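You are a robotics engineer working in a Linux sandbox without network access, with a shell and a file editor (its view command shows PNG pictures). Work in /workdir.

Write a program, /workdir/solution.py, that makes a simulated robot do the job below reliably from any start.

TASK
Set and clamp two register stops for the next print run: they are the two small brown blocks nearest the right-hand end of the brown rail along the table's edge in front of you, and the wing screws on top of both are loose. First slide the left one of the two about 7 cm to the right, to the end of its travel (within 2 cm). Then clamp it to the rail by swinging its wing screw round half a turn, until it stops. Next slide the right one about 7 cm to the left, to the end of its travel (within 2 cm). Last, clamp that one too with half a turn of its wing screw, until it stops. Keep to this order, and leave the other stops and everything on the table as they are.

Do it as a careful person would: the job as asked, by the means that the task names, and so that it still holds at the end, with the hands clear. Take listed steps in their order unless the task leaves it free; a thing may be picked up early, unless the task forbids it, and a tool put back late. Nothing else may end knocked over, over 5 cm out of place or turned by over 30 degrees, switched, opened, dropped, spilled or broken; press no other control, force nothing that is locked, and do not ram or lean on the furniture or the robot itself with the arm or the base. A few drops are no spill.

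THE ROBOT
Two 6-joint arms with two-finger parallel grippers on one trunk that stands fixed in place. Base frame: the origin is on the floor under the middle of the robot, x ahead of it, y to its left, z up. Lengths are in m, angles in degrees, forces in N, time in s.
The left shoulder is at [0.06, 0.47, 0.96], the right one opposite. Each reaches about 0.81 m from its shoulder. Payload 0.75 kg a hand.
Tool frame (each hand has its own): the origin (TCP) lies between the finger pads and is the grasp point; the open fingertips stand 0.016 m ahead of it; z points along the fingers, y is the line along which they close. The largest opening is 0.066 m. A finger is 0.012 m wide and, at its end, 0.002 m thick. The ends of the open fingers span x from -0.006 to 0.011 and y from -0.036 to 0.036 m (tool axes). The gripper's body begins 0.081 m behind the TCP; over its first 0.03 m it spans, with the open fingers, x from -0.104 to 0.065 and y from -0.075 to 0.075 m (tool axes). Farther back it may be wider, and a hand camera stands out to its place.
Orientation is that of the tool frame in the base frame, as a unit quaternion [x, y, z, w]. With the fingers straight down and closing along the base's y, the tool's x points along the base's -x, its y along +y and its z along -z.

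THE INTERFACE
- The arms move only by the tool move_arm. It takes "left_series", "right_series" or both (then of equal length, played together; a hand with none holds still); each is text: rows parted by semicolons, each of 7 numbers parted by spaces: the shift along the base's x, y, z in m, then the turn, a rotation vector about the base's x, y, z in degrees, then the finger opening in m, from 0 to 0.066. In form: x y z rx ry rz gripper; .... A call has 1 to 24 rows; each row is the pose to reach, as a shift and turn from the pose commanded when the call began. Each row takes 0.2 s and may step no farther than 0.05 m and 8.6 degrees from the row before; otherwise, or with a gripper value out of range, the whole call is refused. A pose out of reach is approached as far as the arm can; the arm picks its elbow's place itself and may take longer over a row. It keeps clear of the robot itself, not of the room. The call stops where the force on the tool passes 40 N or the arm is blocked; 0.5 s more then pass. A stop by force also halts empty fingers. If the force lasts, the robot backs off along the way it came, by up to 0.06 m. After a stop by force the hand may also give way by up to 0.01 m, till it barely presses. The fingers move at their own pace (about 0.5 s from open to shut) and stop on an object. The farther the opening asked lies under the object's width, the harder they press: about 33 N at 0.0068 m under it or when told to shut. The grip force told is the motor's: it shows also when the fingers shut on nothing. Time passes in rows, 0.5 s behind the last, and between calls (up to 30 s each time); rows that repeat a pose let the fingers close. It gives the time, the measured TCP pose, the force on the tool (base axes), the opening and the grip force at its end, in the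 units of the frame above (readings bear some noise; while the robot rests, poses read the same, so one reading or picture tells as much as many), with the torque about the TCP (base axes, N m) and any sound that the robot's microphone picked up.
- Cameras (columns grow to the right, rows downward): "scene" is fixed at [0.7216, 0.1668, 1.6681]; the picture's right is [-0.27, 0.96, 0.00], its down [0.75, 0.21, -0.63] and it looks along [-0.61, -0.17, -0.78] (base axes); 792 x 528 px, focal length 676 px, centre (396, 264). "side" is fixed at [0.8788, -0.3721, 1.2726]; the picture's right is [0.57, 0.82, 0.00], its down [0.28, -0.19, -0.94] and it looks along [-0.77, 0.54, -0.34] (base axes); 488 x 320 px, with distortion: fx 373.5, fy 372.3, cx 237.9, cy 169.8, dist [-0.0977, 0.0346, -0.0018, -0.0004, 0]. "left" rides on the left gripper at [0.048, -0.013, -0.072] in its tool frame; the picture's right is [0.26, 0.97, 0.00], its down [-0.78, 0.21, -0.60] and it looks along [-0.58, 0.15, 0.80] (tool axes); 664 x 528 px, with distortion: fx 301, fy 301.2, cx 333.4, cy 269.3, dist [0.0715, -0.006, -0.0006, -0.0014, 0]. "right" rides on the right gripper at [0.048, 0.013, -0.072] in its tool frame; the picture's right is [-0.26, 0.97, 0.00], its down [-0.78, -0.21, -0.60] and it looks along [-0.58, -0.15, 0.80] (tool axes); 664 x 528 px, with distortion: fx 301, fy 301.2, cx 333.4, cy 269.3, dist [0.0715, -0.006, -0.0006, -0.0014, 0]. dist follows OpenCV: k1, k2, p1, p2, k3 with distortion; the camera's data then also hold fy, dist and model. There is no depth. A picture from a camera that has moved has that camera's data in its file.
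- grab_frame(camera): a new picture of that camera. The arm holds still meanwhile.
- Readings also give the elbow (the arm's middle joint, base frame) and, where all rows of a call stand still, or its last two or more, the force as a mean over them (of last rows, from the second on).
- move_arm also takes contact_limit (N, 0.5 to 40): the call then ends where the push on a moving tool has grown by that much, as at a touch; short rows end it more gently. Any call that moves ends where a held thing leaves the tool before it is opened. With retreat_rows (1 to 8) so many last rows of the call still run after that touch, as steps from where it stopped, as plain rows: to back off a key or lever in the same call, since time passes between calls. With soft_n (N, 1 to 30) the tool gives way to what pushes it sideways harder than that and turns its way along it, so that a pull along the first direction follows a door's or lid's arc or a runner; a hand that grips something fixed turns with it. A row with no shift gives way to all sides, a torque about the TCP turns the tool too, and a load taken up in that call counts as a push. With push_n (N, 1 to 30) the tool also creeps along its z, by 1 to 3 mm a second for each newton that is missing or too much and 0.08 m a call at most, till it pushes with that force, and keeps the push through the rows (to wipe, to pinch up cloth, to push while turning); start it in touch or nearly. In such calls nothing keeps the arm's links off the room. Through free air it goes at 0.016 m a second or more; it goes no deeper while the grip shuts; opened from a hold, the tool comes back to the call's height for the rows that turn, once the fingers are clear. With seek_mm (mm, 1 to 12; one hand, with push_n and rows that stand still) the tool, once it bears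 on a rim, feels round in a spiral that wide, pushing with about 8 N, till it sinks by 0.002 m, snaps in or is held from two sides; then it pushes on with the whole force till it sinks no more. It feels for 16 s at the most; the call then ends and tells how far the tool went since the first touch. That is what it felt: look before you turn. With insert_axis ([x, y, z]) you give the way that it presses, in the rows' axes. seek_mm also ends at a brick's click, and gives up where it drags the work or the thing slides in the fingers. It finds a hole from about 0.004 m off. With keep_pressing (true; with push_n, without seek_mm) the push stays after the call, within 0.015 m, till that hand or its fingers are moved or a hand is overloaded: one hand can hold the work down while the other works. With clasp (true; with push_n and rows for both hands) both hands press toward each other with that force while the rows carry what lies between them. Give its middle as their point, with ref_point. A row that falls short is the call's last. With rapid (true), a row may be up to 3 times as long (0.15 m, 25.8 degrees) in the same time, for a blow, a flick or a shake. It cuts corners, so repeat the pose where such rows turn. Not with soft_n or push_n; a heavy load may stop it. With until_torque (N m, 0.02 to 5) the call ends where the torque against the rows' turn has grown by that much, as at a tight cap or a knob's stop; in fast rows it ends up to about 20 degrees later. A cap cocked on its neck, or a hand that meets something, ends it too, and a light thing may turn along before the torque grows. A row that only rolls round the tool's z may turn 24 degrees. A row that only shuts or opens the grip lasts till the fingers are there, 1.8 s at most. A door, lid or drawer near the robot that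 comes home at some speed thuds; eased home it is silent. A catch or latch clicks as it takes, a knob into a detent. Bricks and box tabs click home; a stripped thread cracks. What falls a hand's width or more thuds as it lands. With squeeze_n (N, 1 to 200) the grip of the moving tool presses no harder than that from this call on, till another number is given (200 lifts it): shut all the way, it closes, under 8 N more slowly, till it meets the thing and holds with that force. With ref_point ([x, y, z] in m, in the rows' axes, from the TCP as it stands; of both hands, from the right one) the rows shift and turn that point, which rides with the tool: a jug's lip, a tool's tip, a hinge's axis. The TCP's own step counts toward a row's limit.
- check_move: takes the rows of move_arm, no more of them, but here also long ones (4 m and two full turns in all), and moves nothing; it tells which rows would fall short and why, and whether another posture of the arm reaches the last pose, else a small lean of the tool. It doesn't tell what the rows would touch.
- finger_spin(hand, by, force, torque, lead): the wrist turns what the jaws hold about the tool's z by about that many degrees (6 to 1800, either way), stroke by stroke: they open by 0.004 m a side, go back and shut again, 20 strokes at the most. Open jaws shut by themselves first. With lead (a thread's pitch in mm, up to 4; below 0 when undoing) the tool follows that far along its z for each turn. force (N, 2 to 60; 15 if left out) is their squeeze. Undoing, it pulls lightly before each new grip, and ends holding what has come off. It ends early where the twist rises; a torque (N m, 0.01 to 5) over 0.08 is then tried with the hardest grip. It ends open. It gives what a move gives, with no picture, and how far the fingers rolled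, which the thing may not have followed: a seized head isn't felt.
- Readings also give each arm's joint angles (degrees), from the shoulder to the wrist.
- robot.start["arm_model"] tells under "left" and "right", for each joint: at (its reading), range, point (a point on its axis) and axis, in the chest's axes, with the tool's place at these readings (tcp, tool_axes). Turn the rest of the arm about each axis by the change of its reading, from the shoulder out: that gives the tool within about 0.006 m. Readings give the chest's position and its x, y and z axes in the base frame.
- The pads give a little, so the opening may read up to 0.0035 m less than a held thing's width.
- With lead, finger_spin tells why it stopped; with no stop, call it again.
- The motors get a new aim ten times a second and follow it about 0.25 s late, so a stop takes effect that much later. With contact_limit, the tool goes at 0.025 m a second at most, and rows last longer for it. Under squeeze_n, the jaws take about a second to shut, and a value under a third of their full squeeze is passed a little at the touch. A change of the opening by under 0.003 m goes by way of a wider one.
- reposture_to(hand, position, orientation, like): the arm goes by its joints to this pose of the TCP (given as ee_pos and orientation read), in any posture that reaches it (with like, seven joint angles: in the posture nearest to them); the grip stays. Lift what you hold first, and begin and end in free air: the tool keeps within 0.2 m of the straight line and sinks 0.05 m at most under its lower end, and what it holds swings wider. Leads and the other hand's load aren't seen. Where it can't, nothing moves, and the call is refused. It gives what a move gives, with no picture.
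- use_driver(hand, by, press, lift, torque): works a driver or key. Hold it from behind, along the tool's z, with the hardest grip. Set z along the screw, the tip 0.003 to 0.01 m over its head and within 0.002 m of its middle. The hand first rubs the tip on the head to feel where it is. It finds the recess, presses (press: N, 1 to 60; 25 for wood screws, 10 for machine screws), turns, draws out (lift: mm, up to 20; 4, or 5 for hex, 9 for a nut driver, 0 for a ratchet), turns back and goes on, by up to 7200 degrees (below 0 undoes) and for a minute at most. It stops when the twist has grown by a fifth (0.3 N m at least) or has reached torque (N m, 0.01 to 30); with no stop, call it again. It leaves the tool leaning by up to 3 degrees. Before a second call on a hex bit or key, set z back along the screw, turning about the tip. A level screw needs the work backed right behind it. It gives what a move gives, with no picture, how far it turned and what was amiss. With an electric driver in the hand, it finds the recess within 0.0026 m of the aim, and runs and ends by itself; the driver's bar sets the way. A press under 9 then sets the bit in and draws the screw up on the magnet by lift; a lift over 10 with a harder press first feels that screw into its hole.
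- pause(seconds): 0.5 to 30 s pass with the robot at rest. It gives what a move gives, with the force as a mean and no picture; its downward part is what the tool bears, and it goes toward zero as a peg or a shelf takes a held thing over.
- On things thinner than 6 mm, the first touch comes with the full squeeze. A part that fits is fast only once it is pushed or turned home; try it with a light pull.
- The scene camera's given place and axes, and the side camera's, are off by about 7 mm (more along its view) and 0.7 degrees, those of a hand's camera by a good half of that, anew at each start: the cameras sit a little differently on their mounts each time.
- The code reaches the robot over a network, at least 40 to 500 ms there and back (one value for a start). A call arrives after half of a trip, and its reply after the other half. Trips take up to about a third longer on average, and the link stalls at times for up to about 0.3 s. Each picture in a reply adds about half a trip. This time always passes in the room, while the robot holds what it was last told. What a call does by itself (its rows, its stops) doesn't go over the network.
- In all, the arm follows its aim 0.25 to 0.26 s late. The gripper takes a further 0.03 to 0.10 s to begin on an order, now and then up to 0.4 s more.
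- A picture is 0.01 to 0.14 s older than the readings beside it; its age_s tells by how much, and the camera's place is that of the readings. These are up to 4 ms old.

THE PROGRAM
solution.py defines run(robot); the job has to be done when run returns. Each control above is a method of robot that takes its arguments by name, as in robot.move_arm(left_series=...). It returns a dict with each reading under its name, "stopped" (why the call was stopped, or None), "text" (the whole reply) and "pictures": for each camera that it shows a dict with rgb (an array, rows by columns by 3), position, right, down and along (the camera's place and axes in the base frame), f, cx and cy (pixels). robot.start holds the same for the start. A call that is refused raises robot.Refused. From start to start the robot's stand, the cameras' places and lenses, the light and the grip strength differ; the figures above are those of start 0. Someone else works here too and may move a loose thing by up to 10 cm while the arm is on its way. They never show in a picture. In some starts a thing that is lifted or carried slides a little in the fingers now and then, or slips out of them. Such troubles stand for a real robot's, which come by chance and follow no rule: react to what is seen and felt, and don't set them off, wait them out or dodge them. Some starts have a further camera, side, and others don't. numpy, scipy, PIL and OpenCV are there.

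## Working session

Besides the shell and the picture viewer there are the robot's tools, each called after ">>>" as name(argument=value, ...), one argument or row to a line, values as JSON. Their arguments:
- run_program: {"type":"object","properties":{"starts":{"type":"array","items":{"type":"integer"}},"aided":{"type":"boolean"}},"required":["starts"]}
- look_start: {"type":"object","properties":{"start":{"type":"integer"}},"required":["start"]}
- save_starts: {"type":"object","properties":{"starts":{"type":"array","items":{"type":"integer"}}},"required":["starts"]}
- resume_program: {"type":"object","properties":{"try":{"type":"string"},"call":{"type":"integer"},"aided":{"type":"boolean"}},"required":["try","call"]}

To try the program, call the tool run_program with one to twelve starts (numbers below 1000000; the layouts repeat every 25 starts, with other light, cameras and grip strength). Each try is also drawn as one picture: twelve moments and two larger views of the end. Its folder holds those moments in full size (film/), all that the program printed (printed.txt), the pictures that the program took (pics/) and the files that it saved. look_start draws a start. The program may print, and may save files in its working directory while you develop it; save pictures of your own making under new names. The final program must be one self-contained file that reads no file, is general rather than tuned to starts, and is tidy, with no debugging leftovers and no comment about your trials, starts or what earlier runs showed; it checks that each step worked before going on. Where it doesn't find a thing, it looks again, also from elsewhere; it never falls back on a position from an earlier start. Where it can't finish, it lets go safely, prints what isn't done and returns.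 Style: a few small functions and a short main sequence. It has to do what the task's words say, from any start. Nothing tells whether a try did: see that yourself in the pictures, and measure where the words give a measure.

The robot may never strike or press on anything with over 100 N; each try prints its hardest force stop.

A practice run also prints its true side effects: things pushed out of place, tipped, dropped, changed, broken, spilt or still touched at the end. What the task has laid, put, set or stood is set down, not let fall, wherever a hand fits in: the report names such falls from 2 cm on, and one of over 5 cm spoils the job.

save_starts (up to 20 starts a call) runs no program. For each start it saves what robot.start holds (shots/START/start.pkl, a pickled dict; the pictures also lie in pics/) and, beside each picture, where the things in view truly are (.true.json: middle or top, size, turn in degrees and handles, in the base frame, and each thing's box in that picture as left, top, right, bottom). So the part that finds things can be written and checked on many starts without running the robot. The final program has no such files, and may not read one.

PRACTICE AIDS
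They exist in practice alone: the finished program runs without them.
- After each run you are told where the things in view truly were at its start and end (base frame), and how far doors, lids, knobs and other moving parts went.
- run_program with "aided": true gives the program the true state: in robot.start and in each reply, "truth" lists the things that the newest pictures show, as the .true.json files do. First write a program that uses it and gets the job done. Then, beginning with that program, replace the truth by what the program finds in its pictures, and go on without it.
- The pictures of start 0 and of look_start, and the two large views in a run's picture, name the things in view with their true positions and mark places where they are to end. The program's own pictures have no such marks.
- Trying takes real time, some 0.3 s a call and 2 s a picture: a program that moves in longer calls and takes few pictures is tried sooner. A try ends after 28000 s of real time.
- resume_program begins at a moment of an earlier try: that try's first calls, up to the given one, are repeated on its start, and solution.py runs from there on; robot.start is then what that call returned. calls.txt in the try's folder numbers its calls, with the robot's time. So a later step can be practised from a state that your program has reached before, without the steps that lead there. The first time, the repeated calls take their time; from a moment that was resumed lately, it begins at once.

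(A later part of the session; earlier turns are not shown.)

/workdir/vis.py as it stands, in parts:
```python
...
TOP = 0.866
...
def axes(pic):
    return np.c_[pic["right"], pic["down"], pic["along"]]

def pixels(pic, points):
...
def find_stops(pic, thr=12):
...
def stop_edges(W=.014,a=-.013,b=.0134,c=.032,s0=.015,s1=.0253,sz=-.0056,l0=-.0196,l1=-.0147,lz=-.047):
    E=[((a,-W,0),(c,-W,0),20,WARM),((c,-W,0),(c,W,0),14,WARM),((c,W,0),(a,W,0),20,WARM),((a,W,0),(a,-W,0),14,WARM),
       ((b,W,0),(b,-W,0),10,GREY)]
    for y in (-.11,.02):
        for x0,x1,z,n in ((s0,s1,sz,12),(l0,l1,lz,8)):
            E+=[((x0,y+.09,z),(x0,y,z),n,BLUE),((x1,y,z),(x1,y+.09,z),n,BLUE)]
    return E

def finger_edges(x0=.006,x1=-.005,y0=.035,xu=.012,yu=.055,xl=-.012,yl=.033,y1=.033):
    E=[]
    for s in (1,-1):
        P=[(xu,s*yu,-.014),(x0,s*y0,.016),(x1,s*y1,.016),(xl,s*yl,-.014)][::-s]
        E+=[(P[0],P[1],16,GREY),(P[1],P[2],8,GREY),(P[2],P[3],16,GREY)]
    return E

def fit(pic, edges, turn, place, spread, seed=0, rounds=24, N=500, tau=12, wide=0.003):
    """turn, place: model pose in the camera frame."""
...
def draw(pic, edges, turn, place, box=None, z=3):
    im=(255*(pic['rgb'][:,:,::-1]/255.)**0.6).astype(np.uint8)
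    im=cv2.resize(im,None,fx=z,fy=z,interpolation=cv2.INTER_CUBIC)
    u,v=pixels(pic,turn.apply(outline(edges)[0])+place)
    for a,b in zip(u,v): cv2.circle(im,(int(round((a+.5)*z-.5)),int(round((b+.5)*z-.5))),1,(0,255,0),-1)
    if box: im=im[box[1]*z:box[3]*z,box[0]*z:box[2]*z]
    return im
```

View /workdir/zoom.png

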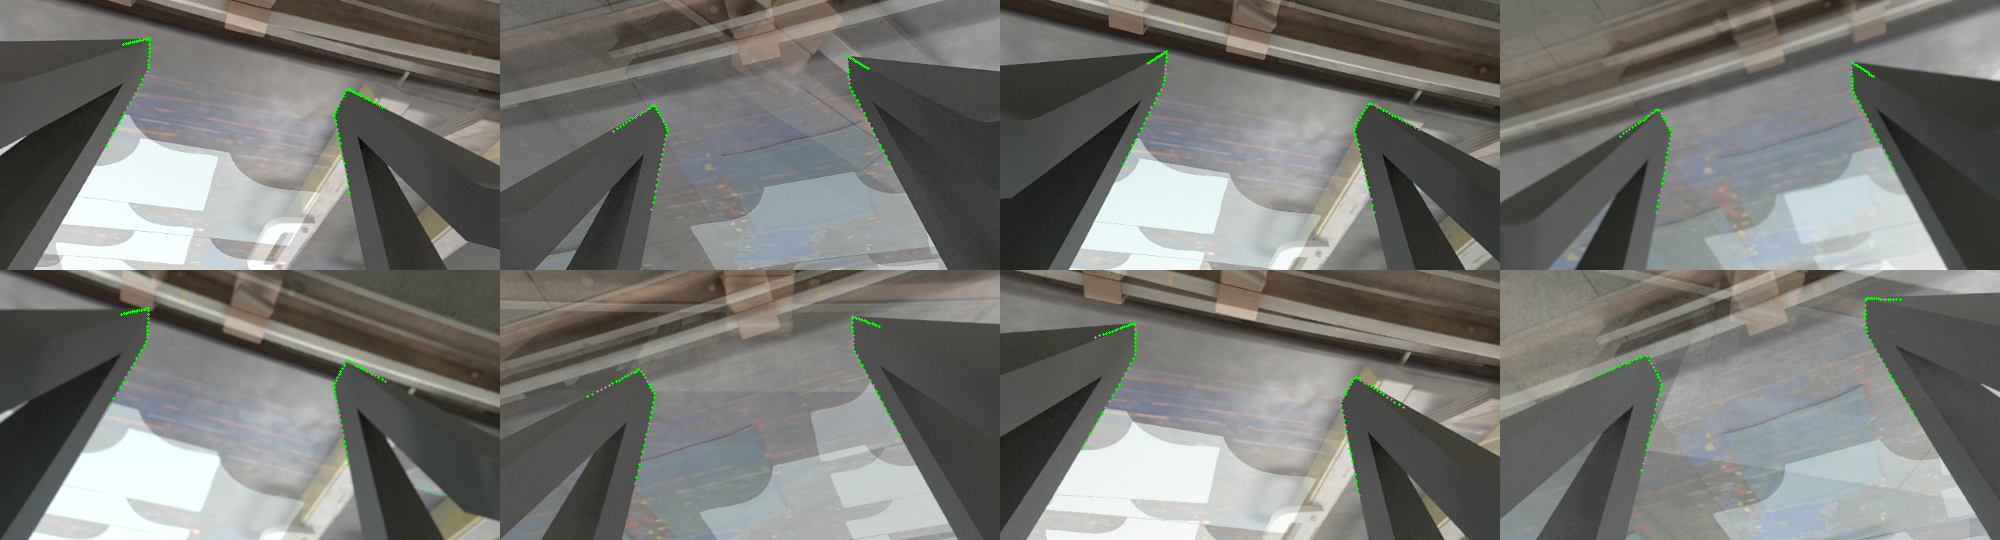

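```bash
cd /workdir && ls && cat vis.py && cat solution.py && cat t11.py
```

```text
close_left.png
close_right.png
fingers.pkl
pics
runs
sheet_right.png
sheet_scene.png
shots
solution.py
start0
t1.py
t10.py
t11.py
t2.py
t3.py
t4.py
t5.py
t6.py
t7.py
t8.py
t9.py
vis.py
zoom.png
import cv2
import numpy as np
from scipy.spatial.transform import Rotation as R
from scipy.ndimage import maximum_filter, uniform_filter

TOP = 0.866
WARM, BLUE, GREY = (1, 0, -1), (0, 0, 1), (.33, .33, .33)

def axes(pic):
    return np.c_[pic["right"], pic["down"], pic["along"]]

def pixels(pic, points):
    x, y = np.moveaxis(points[..., :2] / np.maximum(points[..., 2:], 1e-3), -1, 0)
    k1, k2, p1, p2, k3 = pic.get("dist", np.zeros(5))
    r2 = np.minimum(x * x + y * y, 3.0)
    gain = 1 + r2 * (k1 + r2 * (k2 + r2 * k3))
    u = pic["cx"] + pic["f"] * (x * gain + 2 * p1 * x * y + p2 * (r2 + 2 * x * x))
    v = pic["cy"] + pic.get("fy", pic["f"]) * (y * gain + 2 * p2 * x * y + p1 * (r2 + 2 * y * y))
    return u.astype(np.float32), v.astype(np.float32)

def colours(pic, points, blur=0.7):
    """Colours at a 2-D array of points given in the camera's frame."""
    image = cv2.GaussianBlur(pic["rgb"].astype(np.float32), (0, 0), blur)
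    return cv2.remap(image, *pixels(pic, points), cv2.INTER_LINEAR)

def find_stops(pic, thr=12):
    x, y = np.meshgrid(np.arange(0.12, 0.7, 0.002), np.arange(-1.2, 1.0, 0.002), indexing="ij")
    plane = np.dstack([x, y, np.full_like(x, TOP - 0.006)])
    top = uniform_filter(colours(pic, (plane - pic["position"]) @ axes(pic), 0.5), (3, 9, 1))
    blue, warm = top[..., 2], top[..., 0] - top[..., 2]
    strip = blue - np.maximum(np.roll(blue, 5, 0), np.roll(blue, -5, 0))
    strip = maximum_filter(strip, (3, 1))
    beside = lambda a: np.array([np.roll(a, k, 1) for k in (-26, -18, 18, 26)])
    score = np.minimum(beside(strip).min(0), warm - beside(warm).max(0))
    peaks = (score == maximum_filter(score, 41)) & (score > thr)
    return sorted(zip(score[peaks], x[peaks] - 0.0215, y[peaks]), reverse=True)

def outline(edges):
    """Points, directions and colour weights along edges (start, end, count, colour)."""
    rows = [np.r_[np.add(a, np.subtract(b, a) * t), np.subtract(b, a), colour]
            for a, b, count, colour in edges for t in (np.arange(count) + 0.5) / count]
    return np.split(np.array(rows), 3, axis=1)

def stop_edges(W=.014,a=-.013,b=.0134,c=.032,s0=.015,s1=.0253,sz=-.0056,l0=-.0196,l1=-.0147,lz=-.047):
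    E=[((a,-W,0),(c,-W,0),20,WARM),((c,-W,0),(c,W,0),14,WARM),((c,W,0),(a,W,0),20,WARM),((a,W,0),(a,-W,0),14,WARM),
       ((b,W,0),(b,-W,0),10,GREY)]
    for y in (-.11,.02):
        for x0,x1,z,n in ((s0,s1,sz,12),(l0,l1,lz,8)):
            E+=[((x0,y+.09,z),(x0,y,z),n,BLUE),((x1,y,z),(x1,y+.09,z),n,BLUE)]
    return E

def finger_edges(x0=.006,x1=-.005,y0=.035,xu=.012,yu=.055,xl=-.012,yl=.033,y1=.033):
    E=[]
    for s in (1,-1):
        P=[(xu,s*yu,-.014),(x0,s*y0,.016),(x1,s*y1,.016),(xl,s*yl,-.014)][::-s]
        E+=[(P[0],P[1],16,GREY),(P[1],P[2],8,GREY),(P[2],P[3],16,GREY)]
    return E

def fit(pic, edges, turn, place, spread, seed=0, rounds=24, N=500, tau=12, wide=0.003):
    """turn, place: model pose in the camera frame."""
    points, along, weights = outline(edges)
    inward = np.cross(along, points + turn.inv().apply(place))
    inward /= np.linalg.norm(inward, axis=1, keepdims=True)
    rng = np.random.default_rng(seed)
    mean, cov = np.zeros(6), np.eye(6)
    for gap in np.geomspace(wide, 0.0004, rounds):
        tries = rng.multivariate_normal(mean, cov, N)
        turns = (turn * R.from_rotvec(tries[:, :3] * spread[0], degrees=True)).as_matrix()
        places = place + turn.apply(tries[:, 3:] * spread[1])
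        probes = np.r_[points + gap * inward, points - gap * inward]
        lit, dark = np.split(colours(pic, probes @ turns.transpose(0, 2, 1) + places[:, None], max(0.7,gap*700)), 2, axis=1)
        step = ((lit - dark) * weights).sum(2)
        match = (step / (np.abs(step) + tau)).mean(1)
        best = tries[np.argsort(0.002 * (tries ** 2).sum(1) - match)[:N // 12]]
        cov = 0.4 * cov + 0.6 * (best - mean).T @ (best - mean) / len(best)
        mean = best.mean(0)
    return turn * R.from_rotvec(mean[:3] * spread[0], degrees=True), place + turn.apply(mean[3:] * spread[1]), match.max()

def draw(pic, edges, turn, place, box=None, z=3):
    im=(255*(pic['rgb'][:,:,::-1]/255.)**0.6).astype(np.uint8)
    im=cv2.resize(im,None,fx=z,fy=z,interpolation=cv2.INTER_CUBIC)
    u,v=pixels(pic,turn.apply(outline(edges)[0])+place)
    for a,b in zip(u,v): cv2.circle(im,(int(round((a+.5)*z-.5)),int(round((b+.5)*z-.5))),1,(0,255,0),-1)
    if box: im=im[box[1]*z:box[3]*z,box[0]*z:box[2]*z]
    return im
import numpy as np, pickle
from scipy.spatial.transform import Rotation as R
np.set_printoptions(precision=4,suppress=True,linewidth=200)
DOWN=R.from_quat([0,1,0,0])
LOG=[]
def series(shift,turn,grip,step=0.03,hold=1):
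    shift=np.array(shift,float);turn=np.array(turn,float)
    n=max(1,int(np.ceil(max(np.linalg.norm(shift)/step,np.linalg.norm(turn)/8.0))))
    rows=[np.r_[shift*k/n,turn*k/n,grip] for k in list(range(1,n+1))+[n]*hold]
    return ';'.join(' '.join('%.5f'%v for v in r) for r in rows)
def run(robot):
    st=robot.start
    T={t['name']:t for t in st['truth']}
    for hand,nm,sg in [('right','fourth',1),('left','third',-1)]:
        w=np.array(T[nm+' near wing screw']['centre'])
        def show(tag):
            print(hand,tag,st[hand+'_ee_pos'],((R.from_quat(st[hand+'_orientation'])*DOWN.inv()).as_rotvec(degrees=True)).round(1),st[hand+'_joint angles'],st['stopped'])
        def mv(sh,tn,grip,tag='',step=0.03,hold=1,**kw):
            nonlocal st
            st=robot.move_arm(**{hand+'_series':series(sh,tn,grip,step,hold)},**kw)
            show(tag)
        def look(tag):
            r=robot.grab_frame(camera=hand)
            LOG.append((hand,tag,st,r))
        def go(p,yaw,grip=0.066,n=2):
            for it in range(n):
                sh=np.array(p)-st[hand+'_ee_pos']
                tn=((R.from_euler('z',yaw,degrees=True)*DOWN)*R.from_quat(st[hand+'_orientation']).inv()).as_rotvec(degrees=True)
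                mv(sh,tn,grip,'go %s'%p)
        if hand=='right':
            go([w[0]-0.03,-0.55,1.15],0,n=1); look('survey')
        go(w+[0,0,0.12],0,n=1)
        look('high')
        go(w+[0,0,0.045],0)
        look('above')
        go(w+[0,0,0.045],90,0.045)
        look('above90')
        if hand=='left':
            r=robot.check_move(left_series='0 -0.07 -0.035 0 0 0 0.04; 0 -0.07 -0.035 0 0 -100 0.04; 0 -0.07 -0.035 0 0 -200 0.04')
            print(r)
        go(w+[0,0,0.045],-90,0.045)
        look('above-90')
        go(w+[-0.03,-sg*0.1,0.2],0,n=1)
        look('fingers')
    pickle.dump(LOG,open('log.pkl','wb'))
import pickle,json,glob,time,sys
from vis import *
from scipy.optimize import least_squares
from scipy.ndimage import map_coordinates, gaussian_filter
np.set_printoptions(precision=4,suppress=True,linewidth=200)
def nominal(st,p,hand):
    C=R.from_matrix(axes(p)).inv()
    return C*R.from_quat(st[hand+'_orientation']),C.apply(np.array(st[hand+'_ee_pos'])-p['position'])
G=[]
for n,p,T,P in pickle.load(open('fingers.pkl','rb')):
    hand='left' if n.endswith('left') else 'right'
    L=pickle.load(open(f'runs/005_{n[:-len(hand)]}/log.pkl','rb'))
    V=[(p,0.066)]+[(r['pictures'][h],st[h+'_grip_width']) for h,tag,st,r in L if h==hand and tag=='above90']
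    G.append([T,P,V])
L=pickle.load(open('runs/003_start0/log.pkl','rb'))
for hand in['left','right']:
    V=[(r['pictures'][h],st[h+'_grip_width']) for h,p,yaw,st,r in L if h==hand and yaw==90 and st[h+'_grip_width']>0.01]
    e=[e for e in L if e[0]==hand][0]
    G.append([*nominal(e[3],e[4]['pictures'][hand],hand),[(e[4]['pictures'][hand],.066)]+V])
for i in range(40):
    s=pickle.load(open(f'shots/{i}/start.pkl','rb'))
    for hand in['left','right']:
        if s[hand+'_ee_pos'][0]>json.load(open(f'shots/{i}/pics/000_scene.true.json'))['things'][0]['centre'][0]-0.07 and i not in(0,2,5,7,8,11,17,18,23):
            G.append([*nominal(s,s['pictures'][hand],hand),[(s['pictures'][hand],.066)]])
print(len(G))
m=np.array([.006,-.005,.033,.013,.055,-.011,.033,.033])
Q=[]
for T,P,V in G:
    T1,P1,sc=fit(V[0][0],finger_edges(*m),T,P,(0.4,0.005))
    Q.append(np.r_[(T.inv()*T1).as_rotvec(degrees=True),T.inv().apply(P1-P)*1000])
Q=np.array(Q)
def pts(m,q,T,P,w):
    X,A,_=outline(finger_edges(*m));X=X.copy();X[:,1]+=np.sign(X[:,1])*(w-.066)/2
    T1=T*R.from_rotvec(q[:3],degrees=True);P1=P+T.apply(q[3:]/1000)
    return T1.apply(X)+P1,T1.apply(A)
def px(p,X):
    x,y=(X[:,:2]/X[:,2:]).T;k1,k2,p1,p2,k3=p['dist'];r2=x*x+y*y;g=1+r2*(k1+r2*k2)
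    return np.c_[p['cx']+p['f']*(x*g+2*p1*x*y+p2*(r2+2*x*x)),p['cy']+p['fy']*(y*g+2*p2*x*y+p1*(r2+2*y*y))]
for reach in (9,6,4,3,2.5):
    M=[]
    for (T,P,V),q in zip(G,Q):
        mm=[]
        for p,w in V:
            X,A=pts(m,q,T,P,w);u=px(p,X);N=np.cross(A,X);N/=np.linalg.norm(N,axis=1)[:,None]
            t=px(p,X+A*1e-3)-u;n=np.c_[t[:,1],-t[:,0]];n/=np.linalg.norm(n,axis=1)[:,None]
            n*=np.sign(((px(p,X+N*1e-4)-u)*n).sum(1))[:,None]
            ts=np.arange(-reach,reach+.01,.1);S=u[:,None]+n[:,None]*ts[None,:,None]
            g=gaussian_filter(p['rgb'].astype(float).mean(2),0.8)
            f=lambda S:map_coordinates(g,[S[...,1],S[...,0]],order=1)
            d=f(S+.7*n[:,None])-f(S-.7*n[:,None]);k=d.argmax(1)
            ok=(d.max(1)>5)&(k>0)&(k<len(ts)-1)
            mm.append((u+n*ts[k][:,None],n*ok[:,None]))
        M.append(mm)
    def res1(m,q,i):
        T,P,V=G[i]
        r=np.concatenate([((px(p,pts(m,q,T,P,w)[0])-a)*n).sum(1) for (p,w),(a,n) in zip(V,M[i])])
        return np.r_[np.sign(r)*np.sqrt(np.log1p((r/.7)**2))*.7,q/[.4,.4,.4,4,4,4]*1.0]
    for it in range(3):
        H=np.zeros((8+6*len(G),)*2);g=np.zeros(len(H));tot=0
        for i in range(len(G)):
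            r=res1(m,Q[i],i);J=[]
            for k in range(14):
                d=np.zeros(14);d[k]=.02
                J.append((res1(m+d[:8]/1000,Q[i]+d[8:],i)-r)/.02)
            J=np.array(J).T;ix=np.r_[0:8,8+6*i:14+6*i]
            H[np.ix_(ix,ix)]+=J.T@J;g[ix]+=J.T@r;tot+=r@r
        d=-np.linalg.solve(H+np.eye(len(H))*1e-2,g)
        m=m+d[:8]/1000;Q=Q+d[8:].reshape(-1,6)
    print(reach,round(tot),m*1000,Q.mean(0),Q.std(0))
ims=[]
for (T,P,V),q in list(zip(G,Q))[:8]:
    ims.append(draw(V[0][0],finger_edges(*m),T*R.from_rotvec(q[:3],degrees=True),P+T.apply(q[3:]/1000),(80,130,580,400),1))
cv2.imwrite('zoom.png',np.vstack([np.hstack(ims[k:k+4]) for k in range(0,8,4)]))
```

```bash
cd /workdir && python -c "
import pickle,cv2,numpy as np
L=pickle.load(open('runs/005_start5/log.pkl','rb'))
ims=[]
for h,tag,st,r in L:
    print(h,tag,st[h+'_ee_pos'],st[h+'_grip_width'])
    if tag in('high','above','above90'):
        ims.append(r['pictures'][h]['rgb'][:,:,::-1])
cv2.imwrite('zoom.png',np.vstack([np.hstack(ims[:3]),np.hstack(ims[3:])]))
"; ls runs runs/005_start5; nproc
```

```text
right survey [0.4074, -0.5495, 1.1515] 0.0661
right high [0.4381, -0.4312, 0.9985] 0.0661
right above [0.4374, -0.429, 0.9186] 0.0661
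right above90 [0.4376, -0.4307, 0.917] 0.0448
right above-90 [0.4371, -0.4282, 0.9213] 0.0448
right fingers [0.4372, -0.4277, 0.9216] 0.0661
left high [0.437, 0.0712, 0.9936] 0.0661
left above [0.4373, 0.0701, 0.9116] 0.0661
left above90 [0.4375, 0.0688, 0.9169] 0.0448
left above-90 [0.438, 0.0707, 0.9149] 0.0448
left fingers [0.4138, 0.1659, 1.0656] 0.0661
runs:
003_start0
004_start0
005_start11
005_start17
005_start18
005_start2
005_start23
005_start5
005_start7
005_start8

runs/005_start5:
calls.txt
film
film.png
log.pkl
pics
printed.txt
solution.py
2
```

View /workdir/zoom.png

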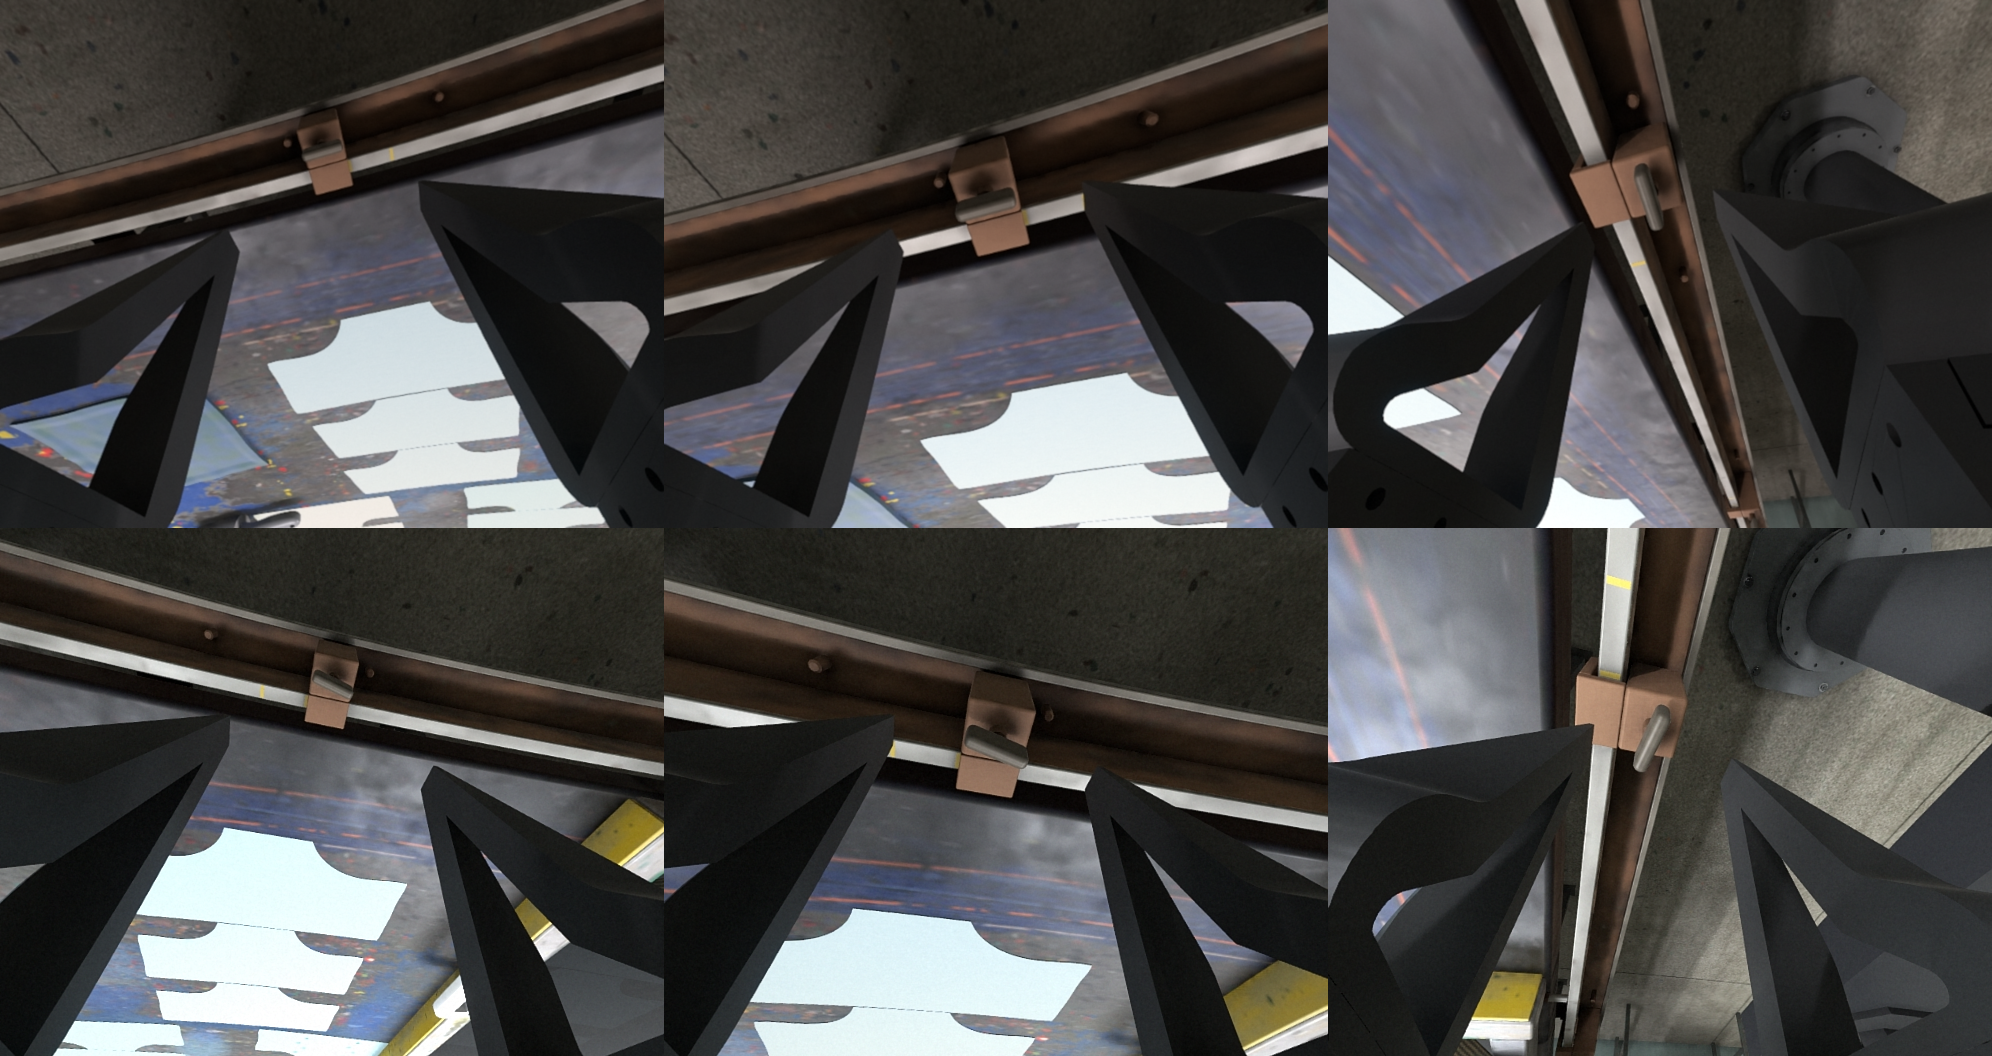

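```bash
cd /workdir && python - <<'E'
s=open('t11.py').read()
s=s.replace("m=np.array([.006,-.005,.033,.013,.055,-.011,.033,.033])","m=np.array([.006,-.005,.033,.013,.055,-.0143,.036,.033])")
s=s.replace("d=-np.linalg.solve(H+np.eye(len(H))*1e-2,g)","H[4,4]+=1e9;H[6,6]+=1e9;d=-np.linalg.solve(H+np.eye(len(H))*1e-2,g)")
s=s.replace("for reach in (9,6,4,3,2.5):","for reach in (6,4,3,2.5,2,2):")
open('t11.py','w').write(s)
E
time python t11.py
```

```text
53
6 1280 [  5.0884  -5.7364  32.7642   8.2628  55.     -16.5405  36.      32.9661] [ 0.0966  0.012  -0.067   3.822  -0.1876  0.7837] [0.1888 0.1903 0.3432 3.514  2.7309 4.2374]
4 981 [  4.0807  -6.3673  32.7584   7.2683  55.     -17.7014  36.      32.7275] [ 0.1136  0.0274 -0.033   4.9206 -0.1735  0.5263] [0.2206 0.214  0.3263 3.4981 2.7199 4.2451]
3 925 [  3.9872  -6.4384  32.7838   7.1816  55.     -17.7621  36.      32.7233] [ 0.1183  0.0285 -0.0283  4.9915 -0.1719  0.5612] [0.216  0.2192 0.3317 3.4963 2.7177 4.245 ]
2.5 865 [  3.9804  -6.442   32.7799   7.1801  55.     -17.7752  36.      32.7187] [ 0.1197  0.0284 -0.0298  5.0014 -0.172   0.5428] [0.2185 0.2142 0.3328 3.4948 2.7195 4.2422]
2 807 [  4.023   -6.3998  32.7935   7.2415  55.     -17.6982  36.      32.7356] [ 0.1171  0.028  -0.0318  4.9328 -0.1728  0.5874] [0.2128 0.2118 0.3333 3.4942 2.7203 4.2451]
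2 802 [  4.0334  -6.3871  32.7911   7.2559  55.     -17.6881  36.      32.7342] [ 0.1174  0.0276 -0.0336  4.9207 -0.1734  0.5873] [0.2141 0.2098 0.332  3.4943 2.7207 4.2416]
real	0m37.739s
user	0m34.103s
sys	0m3.025s
```

View /workdir/zoom.png

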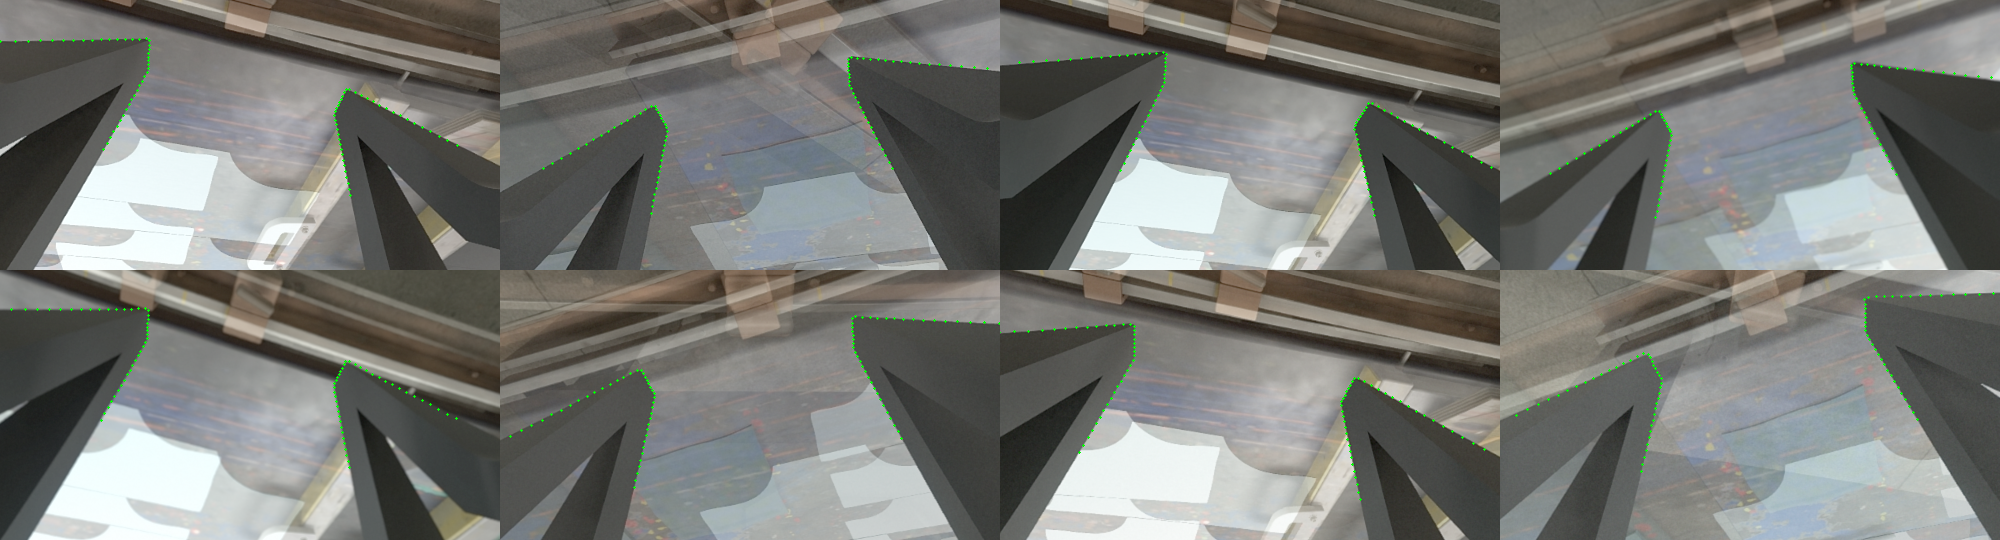

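```bash
cd /workdir && sed -i 's/def finger_edges(.*/def finger_edges(x0=.0089,x1=-.0015,y0=.0328,xu=.0122,yu=.055,xl=-.0128,yl=.036,y1=.0328):/' vis.py && cat > t12.py <<'E'
import pickle,json,glob,time,sys
from vis import *
np.set_printoptions(precision=1,suppress=True,linewidth=200)
DOWN=R.from_quat([0,1,0,0])
F={n:(p,T,P) for n,p,T,P in pickle.load(open('fingers.pkl','rb'))}
ims=[]
for s in (2,5,7,8,11,17,18,23):
    L=pickle.load(open(f'runs/005_start{s}/log.pkl','rb'))
    for hand in('left','right'):
        p,T,P=F[f'start{s}{hand}']
        T,P,sc=fit(p,finger_edges(),T,P,(0.4,0.004))
        for h,tag,st,r in L:
            if h!=hand or tag not in('high','above','above90','above-90'): continue
            pic=r['pictures'][h]; C=R.from_matrix(axes(pic)).inv()
            ee=np.array(st[h+'_ee_pos'])
            c=[c for c in find_stops(pic,5) if np.hypot(c[1]-ee[0],c[2]-ee[1])<0.05]
            if tag=='high' or (c and tag=='above'): g=np.r_[c[0][1:],TOP]; 
            else: g=np.r_[ee[:2],TOP]
            if tag in('above90','above-90'):
                # propagate
                Rq=R.from_quat(st[h+'_orientation'])
                Rt=Rq*err if False else errw*Rq
                Pt=rel+ee-ee0
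                T0=T*Rt.inv(); P0=P-T0.apply(Pt)
            else:
                T0,P0=C,C.apply(g-pic['position'])
            out=[]
            for seed in(0,1):
                T1,P1,m=fit(pic,stop_edges(),T0,P0,(3,0.006),seed=seed)
                Rt=T1.inv()*T; Pt=T1.inv().apply(P-P1)
                out.append((Rt,Pt,m))
            errw=Rt*R.from_quat(st[h+'_orientation']).inv(); rel=Pt; ee0=ee
            print(s,hand,tag,'%.2f %.2f'%(out[0][2],m),'rel',Pt*1000,'stop',(ee-Pt)*1000,'rot',errw.as_rotvec(degrees=True),'d',(out[0][1]-Pt)*1000,(out[0][0]*Rt.inv()).as_rotvec(degrees=True))
            if s in(5,11):
                u,v=pixels(pic,P1);u=int(np.clip(u,100,560));v=int(np.clip(v,100,420))
                ims.append(draw(pic,stop_edges(),T1,P1,(u-80,v-80,u+80,v+80),2))
cv2.imwrite('zoom.png',np.vstack([np.hstack(ims[k:k+4]) for k in range(0,16,4)]))
E
time python t12.py
```

```text
2 left high 0.63 0.63 rel [  0.6   1.4 144.1] stop [387.  269.2 858.4] rot [ 1.6 -1.  -1.4] d [ 0.1 -0.  -0.1] [ 0.  0. -0.]
2 left above 0.60 0.60 rel [-1.1  0.9 60.9] stop [388.9 269.9 858.8] rot [ 1.3 -1.4 -2.2] d [ 0.  -0.1 -0. ] [0. 0. 0.]
2 left above90 0.57 0.57 rel [-1.4 -1.  54.4] stop [387.4 271.8 861.3] rot [ 2.5 -2.  -2. ] d [0. 0. 0.] [-0.  0. -0.]
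2 left above-90 0.60 0.60 rel [ 3.  -1.7 55.2] stop [387.3 270.6 860.8] rot [ 2.7 -1.3 -1.9] d [ 0. -0.  0.] [0. 0. 0.]
2 right high 0.57 0.57 rel [ -3.9   0.3 137. ] stop [ 389.7 -231.2  858.2] rot [ 2.   1.1 -5.7] d [-0.1  0.3 -0. ] [-0.2 -0.  -0. ]
2 right above 0.53 0.53 rel [-2.6  0.3 60.5] stop [ 390.8 -230.2  858.4] rot [ 2.3  0.9 -6.1] d [ 0.2  0.1 -0.2] [-0.2  0.1 -0. ]
2 right above90 0.59 0.59 rel [-3.1 -0.7 56.4] stop [ 389.9 -229.4  859.9] rot [ 2.6  0.9 -6.1] d [ 0.  -0.  -0.1] [ 0.  0. -0.]
2 right above-90 0.62 0.62 rel [-1.8 -1.4 60.5] stop [ 390.3 -228.5  862.2] rot [ 3.4  0.4 -6.4] d [0. 0. 0.] [-0.  0. -0.]
5 left high 0.60 0.60 rel [ -3.2  -0.5 136.6] stop [440.2  71.7 857. ] rot [-1.   1.2 -3. ] d [ 0.   0.2 -0.1] [-0.1  0.  -0. ]
5 left above 0.47 0.47 rel [-3.7 -1.9 52.9] stop [441.   72.  858.7] rot [-0.6  1.5 -2.5] d [-0.2 -0.5 -0.1] [ 0.6 -0.1  0.1]
5 left above90 0.57 0.57 rel [-2.7 -1.6 54.2] stop [440.2  70.4 862.7] rot [-2.6  0.2 -2.8] d [ 0. -0.  0.] [ 0. -0.  0.]
5 left above-90 0.45 0.45 rel [-3.3  6.  50. ] stop [441.3  64.7 864.9] rot [-7.  -1.1 -1.2] d [-0.   0.  -0.1] [-0. -0.  0.]
5 right high 0.55 0.55 rel [  0.5   0.8 138.8] stop [ 437.6 -432.   859.7] rot [ 2.   1.9 -0.3] d [-0.  0.  0.] [-0.  0. -0.]
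5 right above 0.50 0.49 rel [-2.9  0.8 60.1] stop [ 440.3 -429.8  858.5] rot [ 2.8  1.6 -0.5] d [ 0.2 -0.1 -0. ] [0.1 0.1 0. ]
5 right above90 0.54 0.54 rel [-1.6 -1.2 57.6] stop [ 439.2 -429.5  859.4] rot [ 1.8  1.  -0.8] d [ 0.   0.2 -0. ] [-0.2  0.  -0. ]
5 right above-90 0.65 0.65 rel [-2.   3.  59.5] stop [ 439.1 -431.2  861.8] rot [ 1.  -0.1 -0.3] d [-0. -0. -0.] [ 0. -0. -0.]
7 left high 0.59 0.59 rel [  0.7  -0.6 133.1] stop [335.1 269.4 857.8] rot [ 2.6 -1.4 -3.1] d [-0.1  0.1  0.1] [-0. -0. -0.]
7 left above 0.56 0.56 rel [ 1.4  0.5 59.9] stop [336.9 271.1 858.2] rot [ 2.7 -1.3 -3.9] d [ 0.2 -0.1 -0.1] [0.1 0.1 0. ]
7 left above90 0.56 0.56 rel [ 1.9 -1.6 57.2] stop [335.6 271.  860.5] rot [ 1.4 -2.4 -3.8] d [0. 0. 0.] [-0. -0. -0.]
7 left above-90 0.57 0.57 rel [ 3.9 -1.7 56.4] stop [335.5 269.7 861.1] rot [ 2.1 -1.9 -3.8] d [ 0. -0. -0.] [ 0.  0. -0.]
7 right high 0.60 0.60 rel [ -0.7 -10.9 133.5] stop [ 336.4 -227.4  858.9] rot [-1.5 -0.5  6.1] d [ 0.2  0.3 -0.2] [-0.1  0.1 -0. ]
7 right above 0.52 0.52 rel [-0.4 -0.2 56.7] stop [ 337.2 -228.9  860.6] rot [-2.4 -0.2  6.3] d [-0.1  0.1  0.1] [-0.1 -0.1 -0. ]
7 right above90 0.59 0.59 rel [-0.7 -5.  56.3] stop [ 337.  -227.   861.1] rot [-1.5 -0.5  6.4] d [-0. -0. -0.] [ 0. -0. -0.]
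7 right above-90 0.48 0.48 rel [ 1.6 -1.6 50.7] stop [ 336.9 -228.   861.8] rot [-1.4 -0.8  6.4] d [-0.  0.  0.] [-0. -0.  0.]
8 left high 0.62 0.62 rel [  2.    1.6 130.3] stop [436.7  69.3 860.4] rot [ 1.9 -2.   2.2] d [-0.1 -0.2  0.2] [ 0.1 -0.   0. ]
8 left above 0.57 0.57 rel [ 0.8 -1.  56.1] stop [437.3  70.6 860.6] rot [ 2.9 -2.   1.4] d [ 0.1  0.8 -0.3] [-0.9 -0.  -0.2]
8 left above90 0.54 0.54 rel [-0.6  0.2 46.4] stop [436.6  69.4 862.2] rot [ 1.  -2.8  1.6] d [ 0.  0. -0.] [-0.  0. -0.]
8 left above-90 0.60 0.60 rel [ 0.7  2.4 36.4] stop [436.4  69.3 862.6] rot [ 2.5 -2.5  1.4] d [-0. -0.  0.] [ 0. -0.  0.]
8 right high 0.58 0.58 rel [ -0.2  -0.6 140.3] stop [ 438.1 -431.9  859.3] rot [ 1.4  3.5 -2. ] d [-0.  -0.2 -0.1] [ 0.1 -0.  -0. ]
8 right above 0.51 0.51 rel [-2.1  0.5 60.1] stop [ 439.8 -429.6  858.5] rot [ 2.4  3.5 -2.2] d [-0.  0. -0.] [-0. -0.  0.]
8 right above90 0.58 0.58 rel [-2.4 -0.4 57.5] stop [ 439.  -429.7  860. ] rot [ 1.3  2.6 -2.3] d [ 0.  0. -0.] [ 0.  0. -0.]
8 right above-90 0.63 0.63 rel [-0.7  0.3 60.9] stop [ 439.4 -430.3  860.5] rot [ 1.4  1.3 -2.2] d [ 0. -0.  0.] [ 0.  0. -0.]
11 left high 0.62 0.62 rel [  2.9  -4.9 137.9] stop [234.2 274.6 858.1] rot [ 1.4 -4.1 -1.3] d [-0.   0.1 -0. ] [-0. -0. -0.]
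11 left above 0.59 0.59 rel [ 1.  -4.3 57.9] stop [235.9 275.8 859.6] rot [ 1.3 -3.8 -2.4] d [-0.  0.  0.] [-0. -0. -0.]
11 left above90 0.57 0.57 rel [ 2.5 -4.8 59.9] stop [235.1 276.  859.1] rot [ 0.2 -5.  -2.3] d [ 0.  0. -0.] [-0.  0. -0.]
11 left above-90 0.53 0.53 rel [ 4.7 -6.2 57.3] stop [234.8 277.2 862.5] rot [ 3.1 -4.8 -2.6] d [-0. -0.  0.] [ 0. -0. -0.]
11 right high 0.57 0.57 rel [ -4.5   2.  135.3] stop [ 240.8 -236.4  858.4] rot [ 0.7 -1.8  1. ] d [-0.3 -0.3  0.2] [ 0.1 -0.1  0. ]
11 right above 0.53 0.53 rel [-5.5  6.7 61.2] stop [ 243.2 -236.1  858.6] rot [ 1.  -2.1  1.4] d [ 0.2 -0.2 -0.1] [0.2 0.1 0.1]
11 right above90 0.53 0.53 rel [-4.2  3.9 57.6] stop [ 241.4 -235.5  860.2] rot [ 0.  -2.   1.2] d [-0. -0.  0.] [ 0. -0.  0.]
11 right above-90 0.48 0.48 rel [-6.3 11.2 56.3] stop [ 241.6 -239.7  864.2] rot [-3.5 -3.   2.4] d [-0. -0.  0.] [ 0. -0.  0.]
17 left high 0.61 0.61 rel [ -1.6   0.7 137.8] stop [238.2 270.3 858.5] rot [ 0.2 -0.9 -1.1] d [ 0.2  0.1 -0.1] [-0.   0.1 -0. ]
17 left above 0.59 0.59 rel [-1.5  0.1 59.9] stop [239.8 270.8 859.5] rot [ 0.6 -0.9 -1.3] d [ 0.  -0.1 -0. ] [0. 0. 0.]
17 left above90 0.58 0.58 rel [-1.6  0.3 55. ] stop [237.8 270.5 861.5] rot [-0.3 -1.6 -1.3] d [-0.  0.  0.] [-0. -0.  0.]
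17 left above-90 0.51 0.51 rel [ 1.5  0.5 56.3] stop [238.  271.9 861.9] rot [ 1.6 -2.2 -1.7] d [-0. -0.  0.] [ 0. -0. -0.]
17 right high 0.53 0.53 rel [ -0.8   0.4 133.3] stop [ 238.3 -233.3  860.9] rot [ 1.1  1.1 -2.7] d [ 0. -0.  0.] [0. 0. 0.]
17 right above 0.51 0.51 rel [-1.8  1.  57. ] stop [ 239.5 -231.3  861.2] rot [ 1.6  1.5 -2.7] d [-0.  0. -0.] [-0. -0. -0.]
17 right above90 0.54 0.54 rel [-3.7  0.3 57. ] stop [ 241.  -231.9  860.7] rot [ 1.2  0.1 -2.8] d [ 0.  0. -0.] [-0.  0. -0.]
17 right above-90 0.47 0.47 rel [-2.1  3.5 55.1] stop [ 240.8 -232.5  861.3] rot [ 1.4 -0.6 -2.8] d [-0.   0.1  0.1] [-0. -0. -0.]
18 left high 0.58 0.57 rel [ -4.9  -3.3 130.3] stop [291.6 127.  861.7] rot [-2.5  1.5  4. ] d [-0.1  0.2  0.2] [-0.1 -0.  -0. ]
18 left above 0.48 0.48 rel [-7.7 -5.6 58.1] stop [293.6 124.8 860.2] rot [-3.6  1.1  4.2] d [-0.  0.  0.] [-0. -0. -0.]
18 left above90 0.54 0.54 rel [-4.8 -4.9 56.6] stop [292.7 125.9 861.6] rot [-3.  -0.3  4.3] d [ 0.  -0.2 -0. ] [ 0.2  0.  -0. ]
18 left above-90 0.41 0.41 rel [-3.3  1.2 54.1] stop [292.6 119.5 864.9] rot [-7.2 -0.2  5.3] d [-0.   0.3  0.2] [-0.4 -0.1  0.1]
18 right high 0.60 0.60 rel [ -3.3  -0.4 140.7] stop [ 290.  -379.7  858.1] rot [ 2.   2.4 -2.4] d [-0.1  0.8  0.2] [-0.3 -0.  -0.1]
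18 right above 0.53 0.53 rel [-3.1 -0.7 58.7] stop [ 290.5 -378.9  858.7] rot [ 2.6  2.3 -3. ] d [ 0.3  0.2 -0.3] [-0.1  0.2 -0. ]
18 right above90 0.57 0.57 rel [-3.5 -0.8 58.9] stop [ 290.2 -380.1  858.8] rot [ 0.2  2.  -3.4] d [-0. -0.  0.] [ 0. -0. -0.]
18 right above-90 0.65 0.65 rel [-2.4  2.3 60.6] stop [ 290.2 -380.3  862.1] rot [ 0.7  1.2 -2.9] d [ 0.  0. -0.] [-0.  0.  0.]
23 left high 0.57 0.57 rel [ -3.5   2.8 133.6] stop [288.7 120.3 859.6] rot [0.1 0.6 3.2] d [-0.1  0.4  0. ] [-0.2 -0.  -0. ]
23 left above 0.54 0.54 rel [-2.5  1.3 59.2] stop [289.9 118.8 859.7] rot [-0.5  0.5  3.2] d [ 0. -0. -0.] [0. 0. 0.]
23 left above90 0.50 0.50 rel [-1.5  5.6 56.9] stop [289.2 116.5 860.1] rot [-3.6 -1.   3.8] d [-0. -0. -0.] [-0.  0. -0.]
23 left above-90 0.38 0.38 rel [-2.  10.  51.1] stop [290.4 112.  866.4] rot [-5.8 -0.8  5.3] d [ 0. -0. -0.] [ 0.  0. -0.]
23 right high 0.58 0.58 rel [ -3.3   2.  139.9] stop [ 288.8 -383.4  859.8] rot [ 1.8  0.3 -2.5] d [ 0.3  0.2 -0.1] [-0.1  0.1 -0. ]
23 right above 0.54 0.54 rel [-1.4  2.  58.8] stop [ 289.3 -381.4  860.4] rot [ 2.4  0.7 -2.8] d [ 0.2 -0.1 -0.1] [-0.   0.1 -0. ]
23 right above90 0.55 0.55 rel [-3.2  1.  57.3] stop [ 289.9 -382.4  860.4] rot [ 1.1 -0.4 -2.9] d [ 0. -0. -0.] [-0.  0.  0.]
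23 right above-90 0.49 0.49 rel [ 0.4  3.8 58.9] stop [ 289.8 -382.3  861.2] rot [ 2.3 -1.  -2.9] d [-0.  0.  0.] [ 0. -0.  0.]
real	0m48.389s
user	0m40.028s
sys	0m7.856s
```

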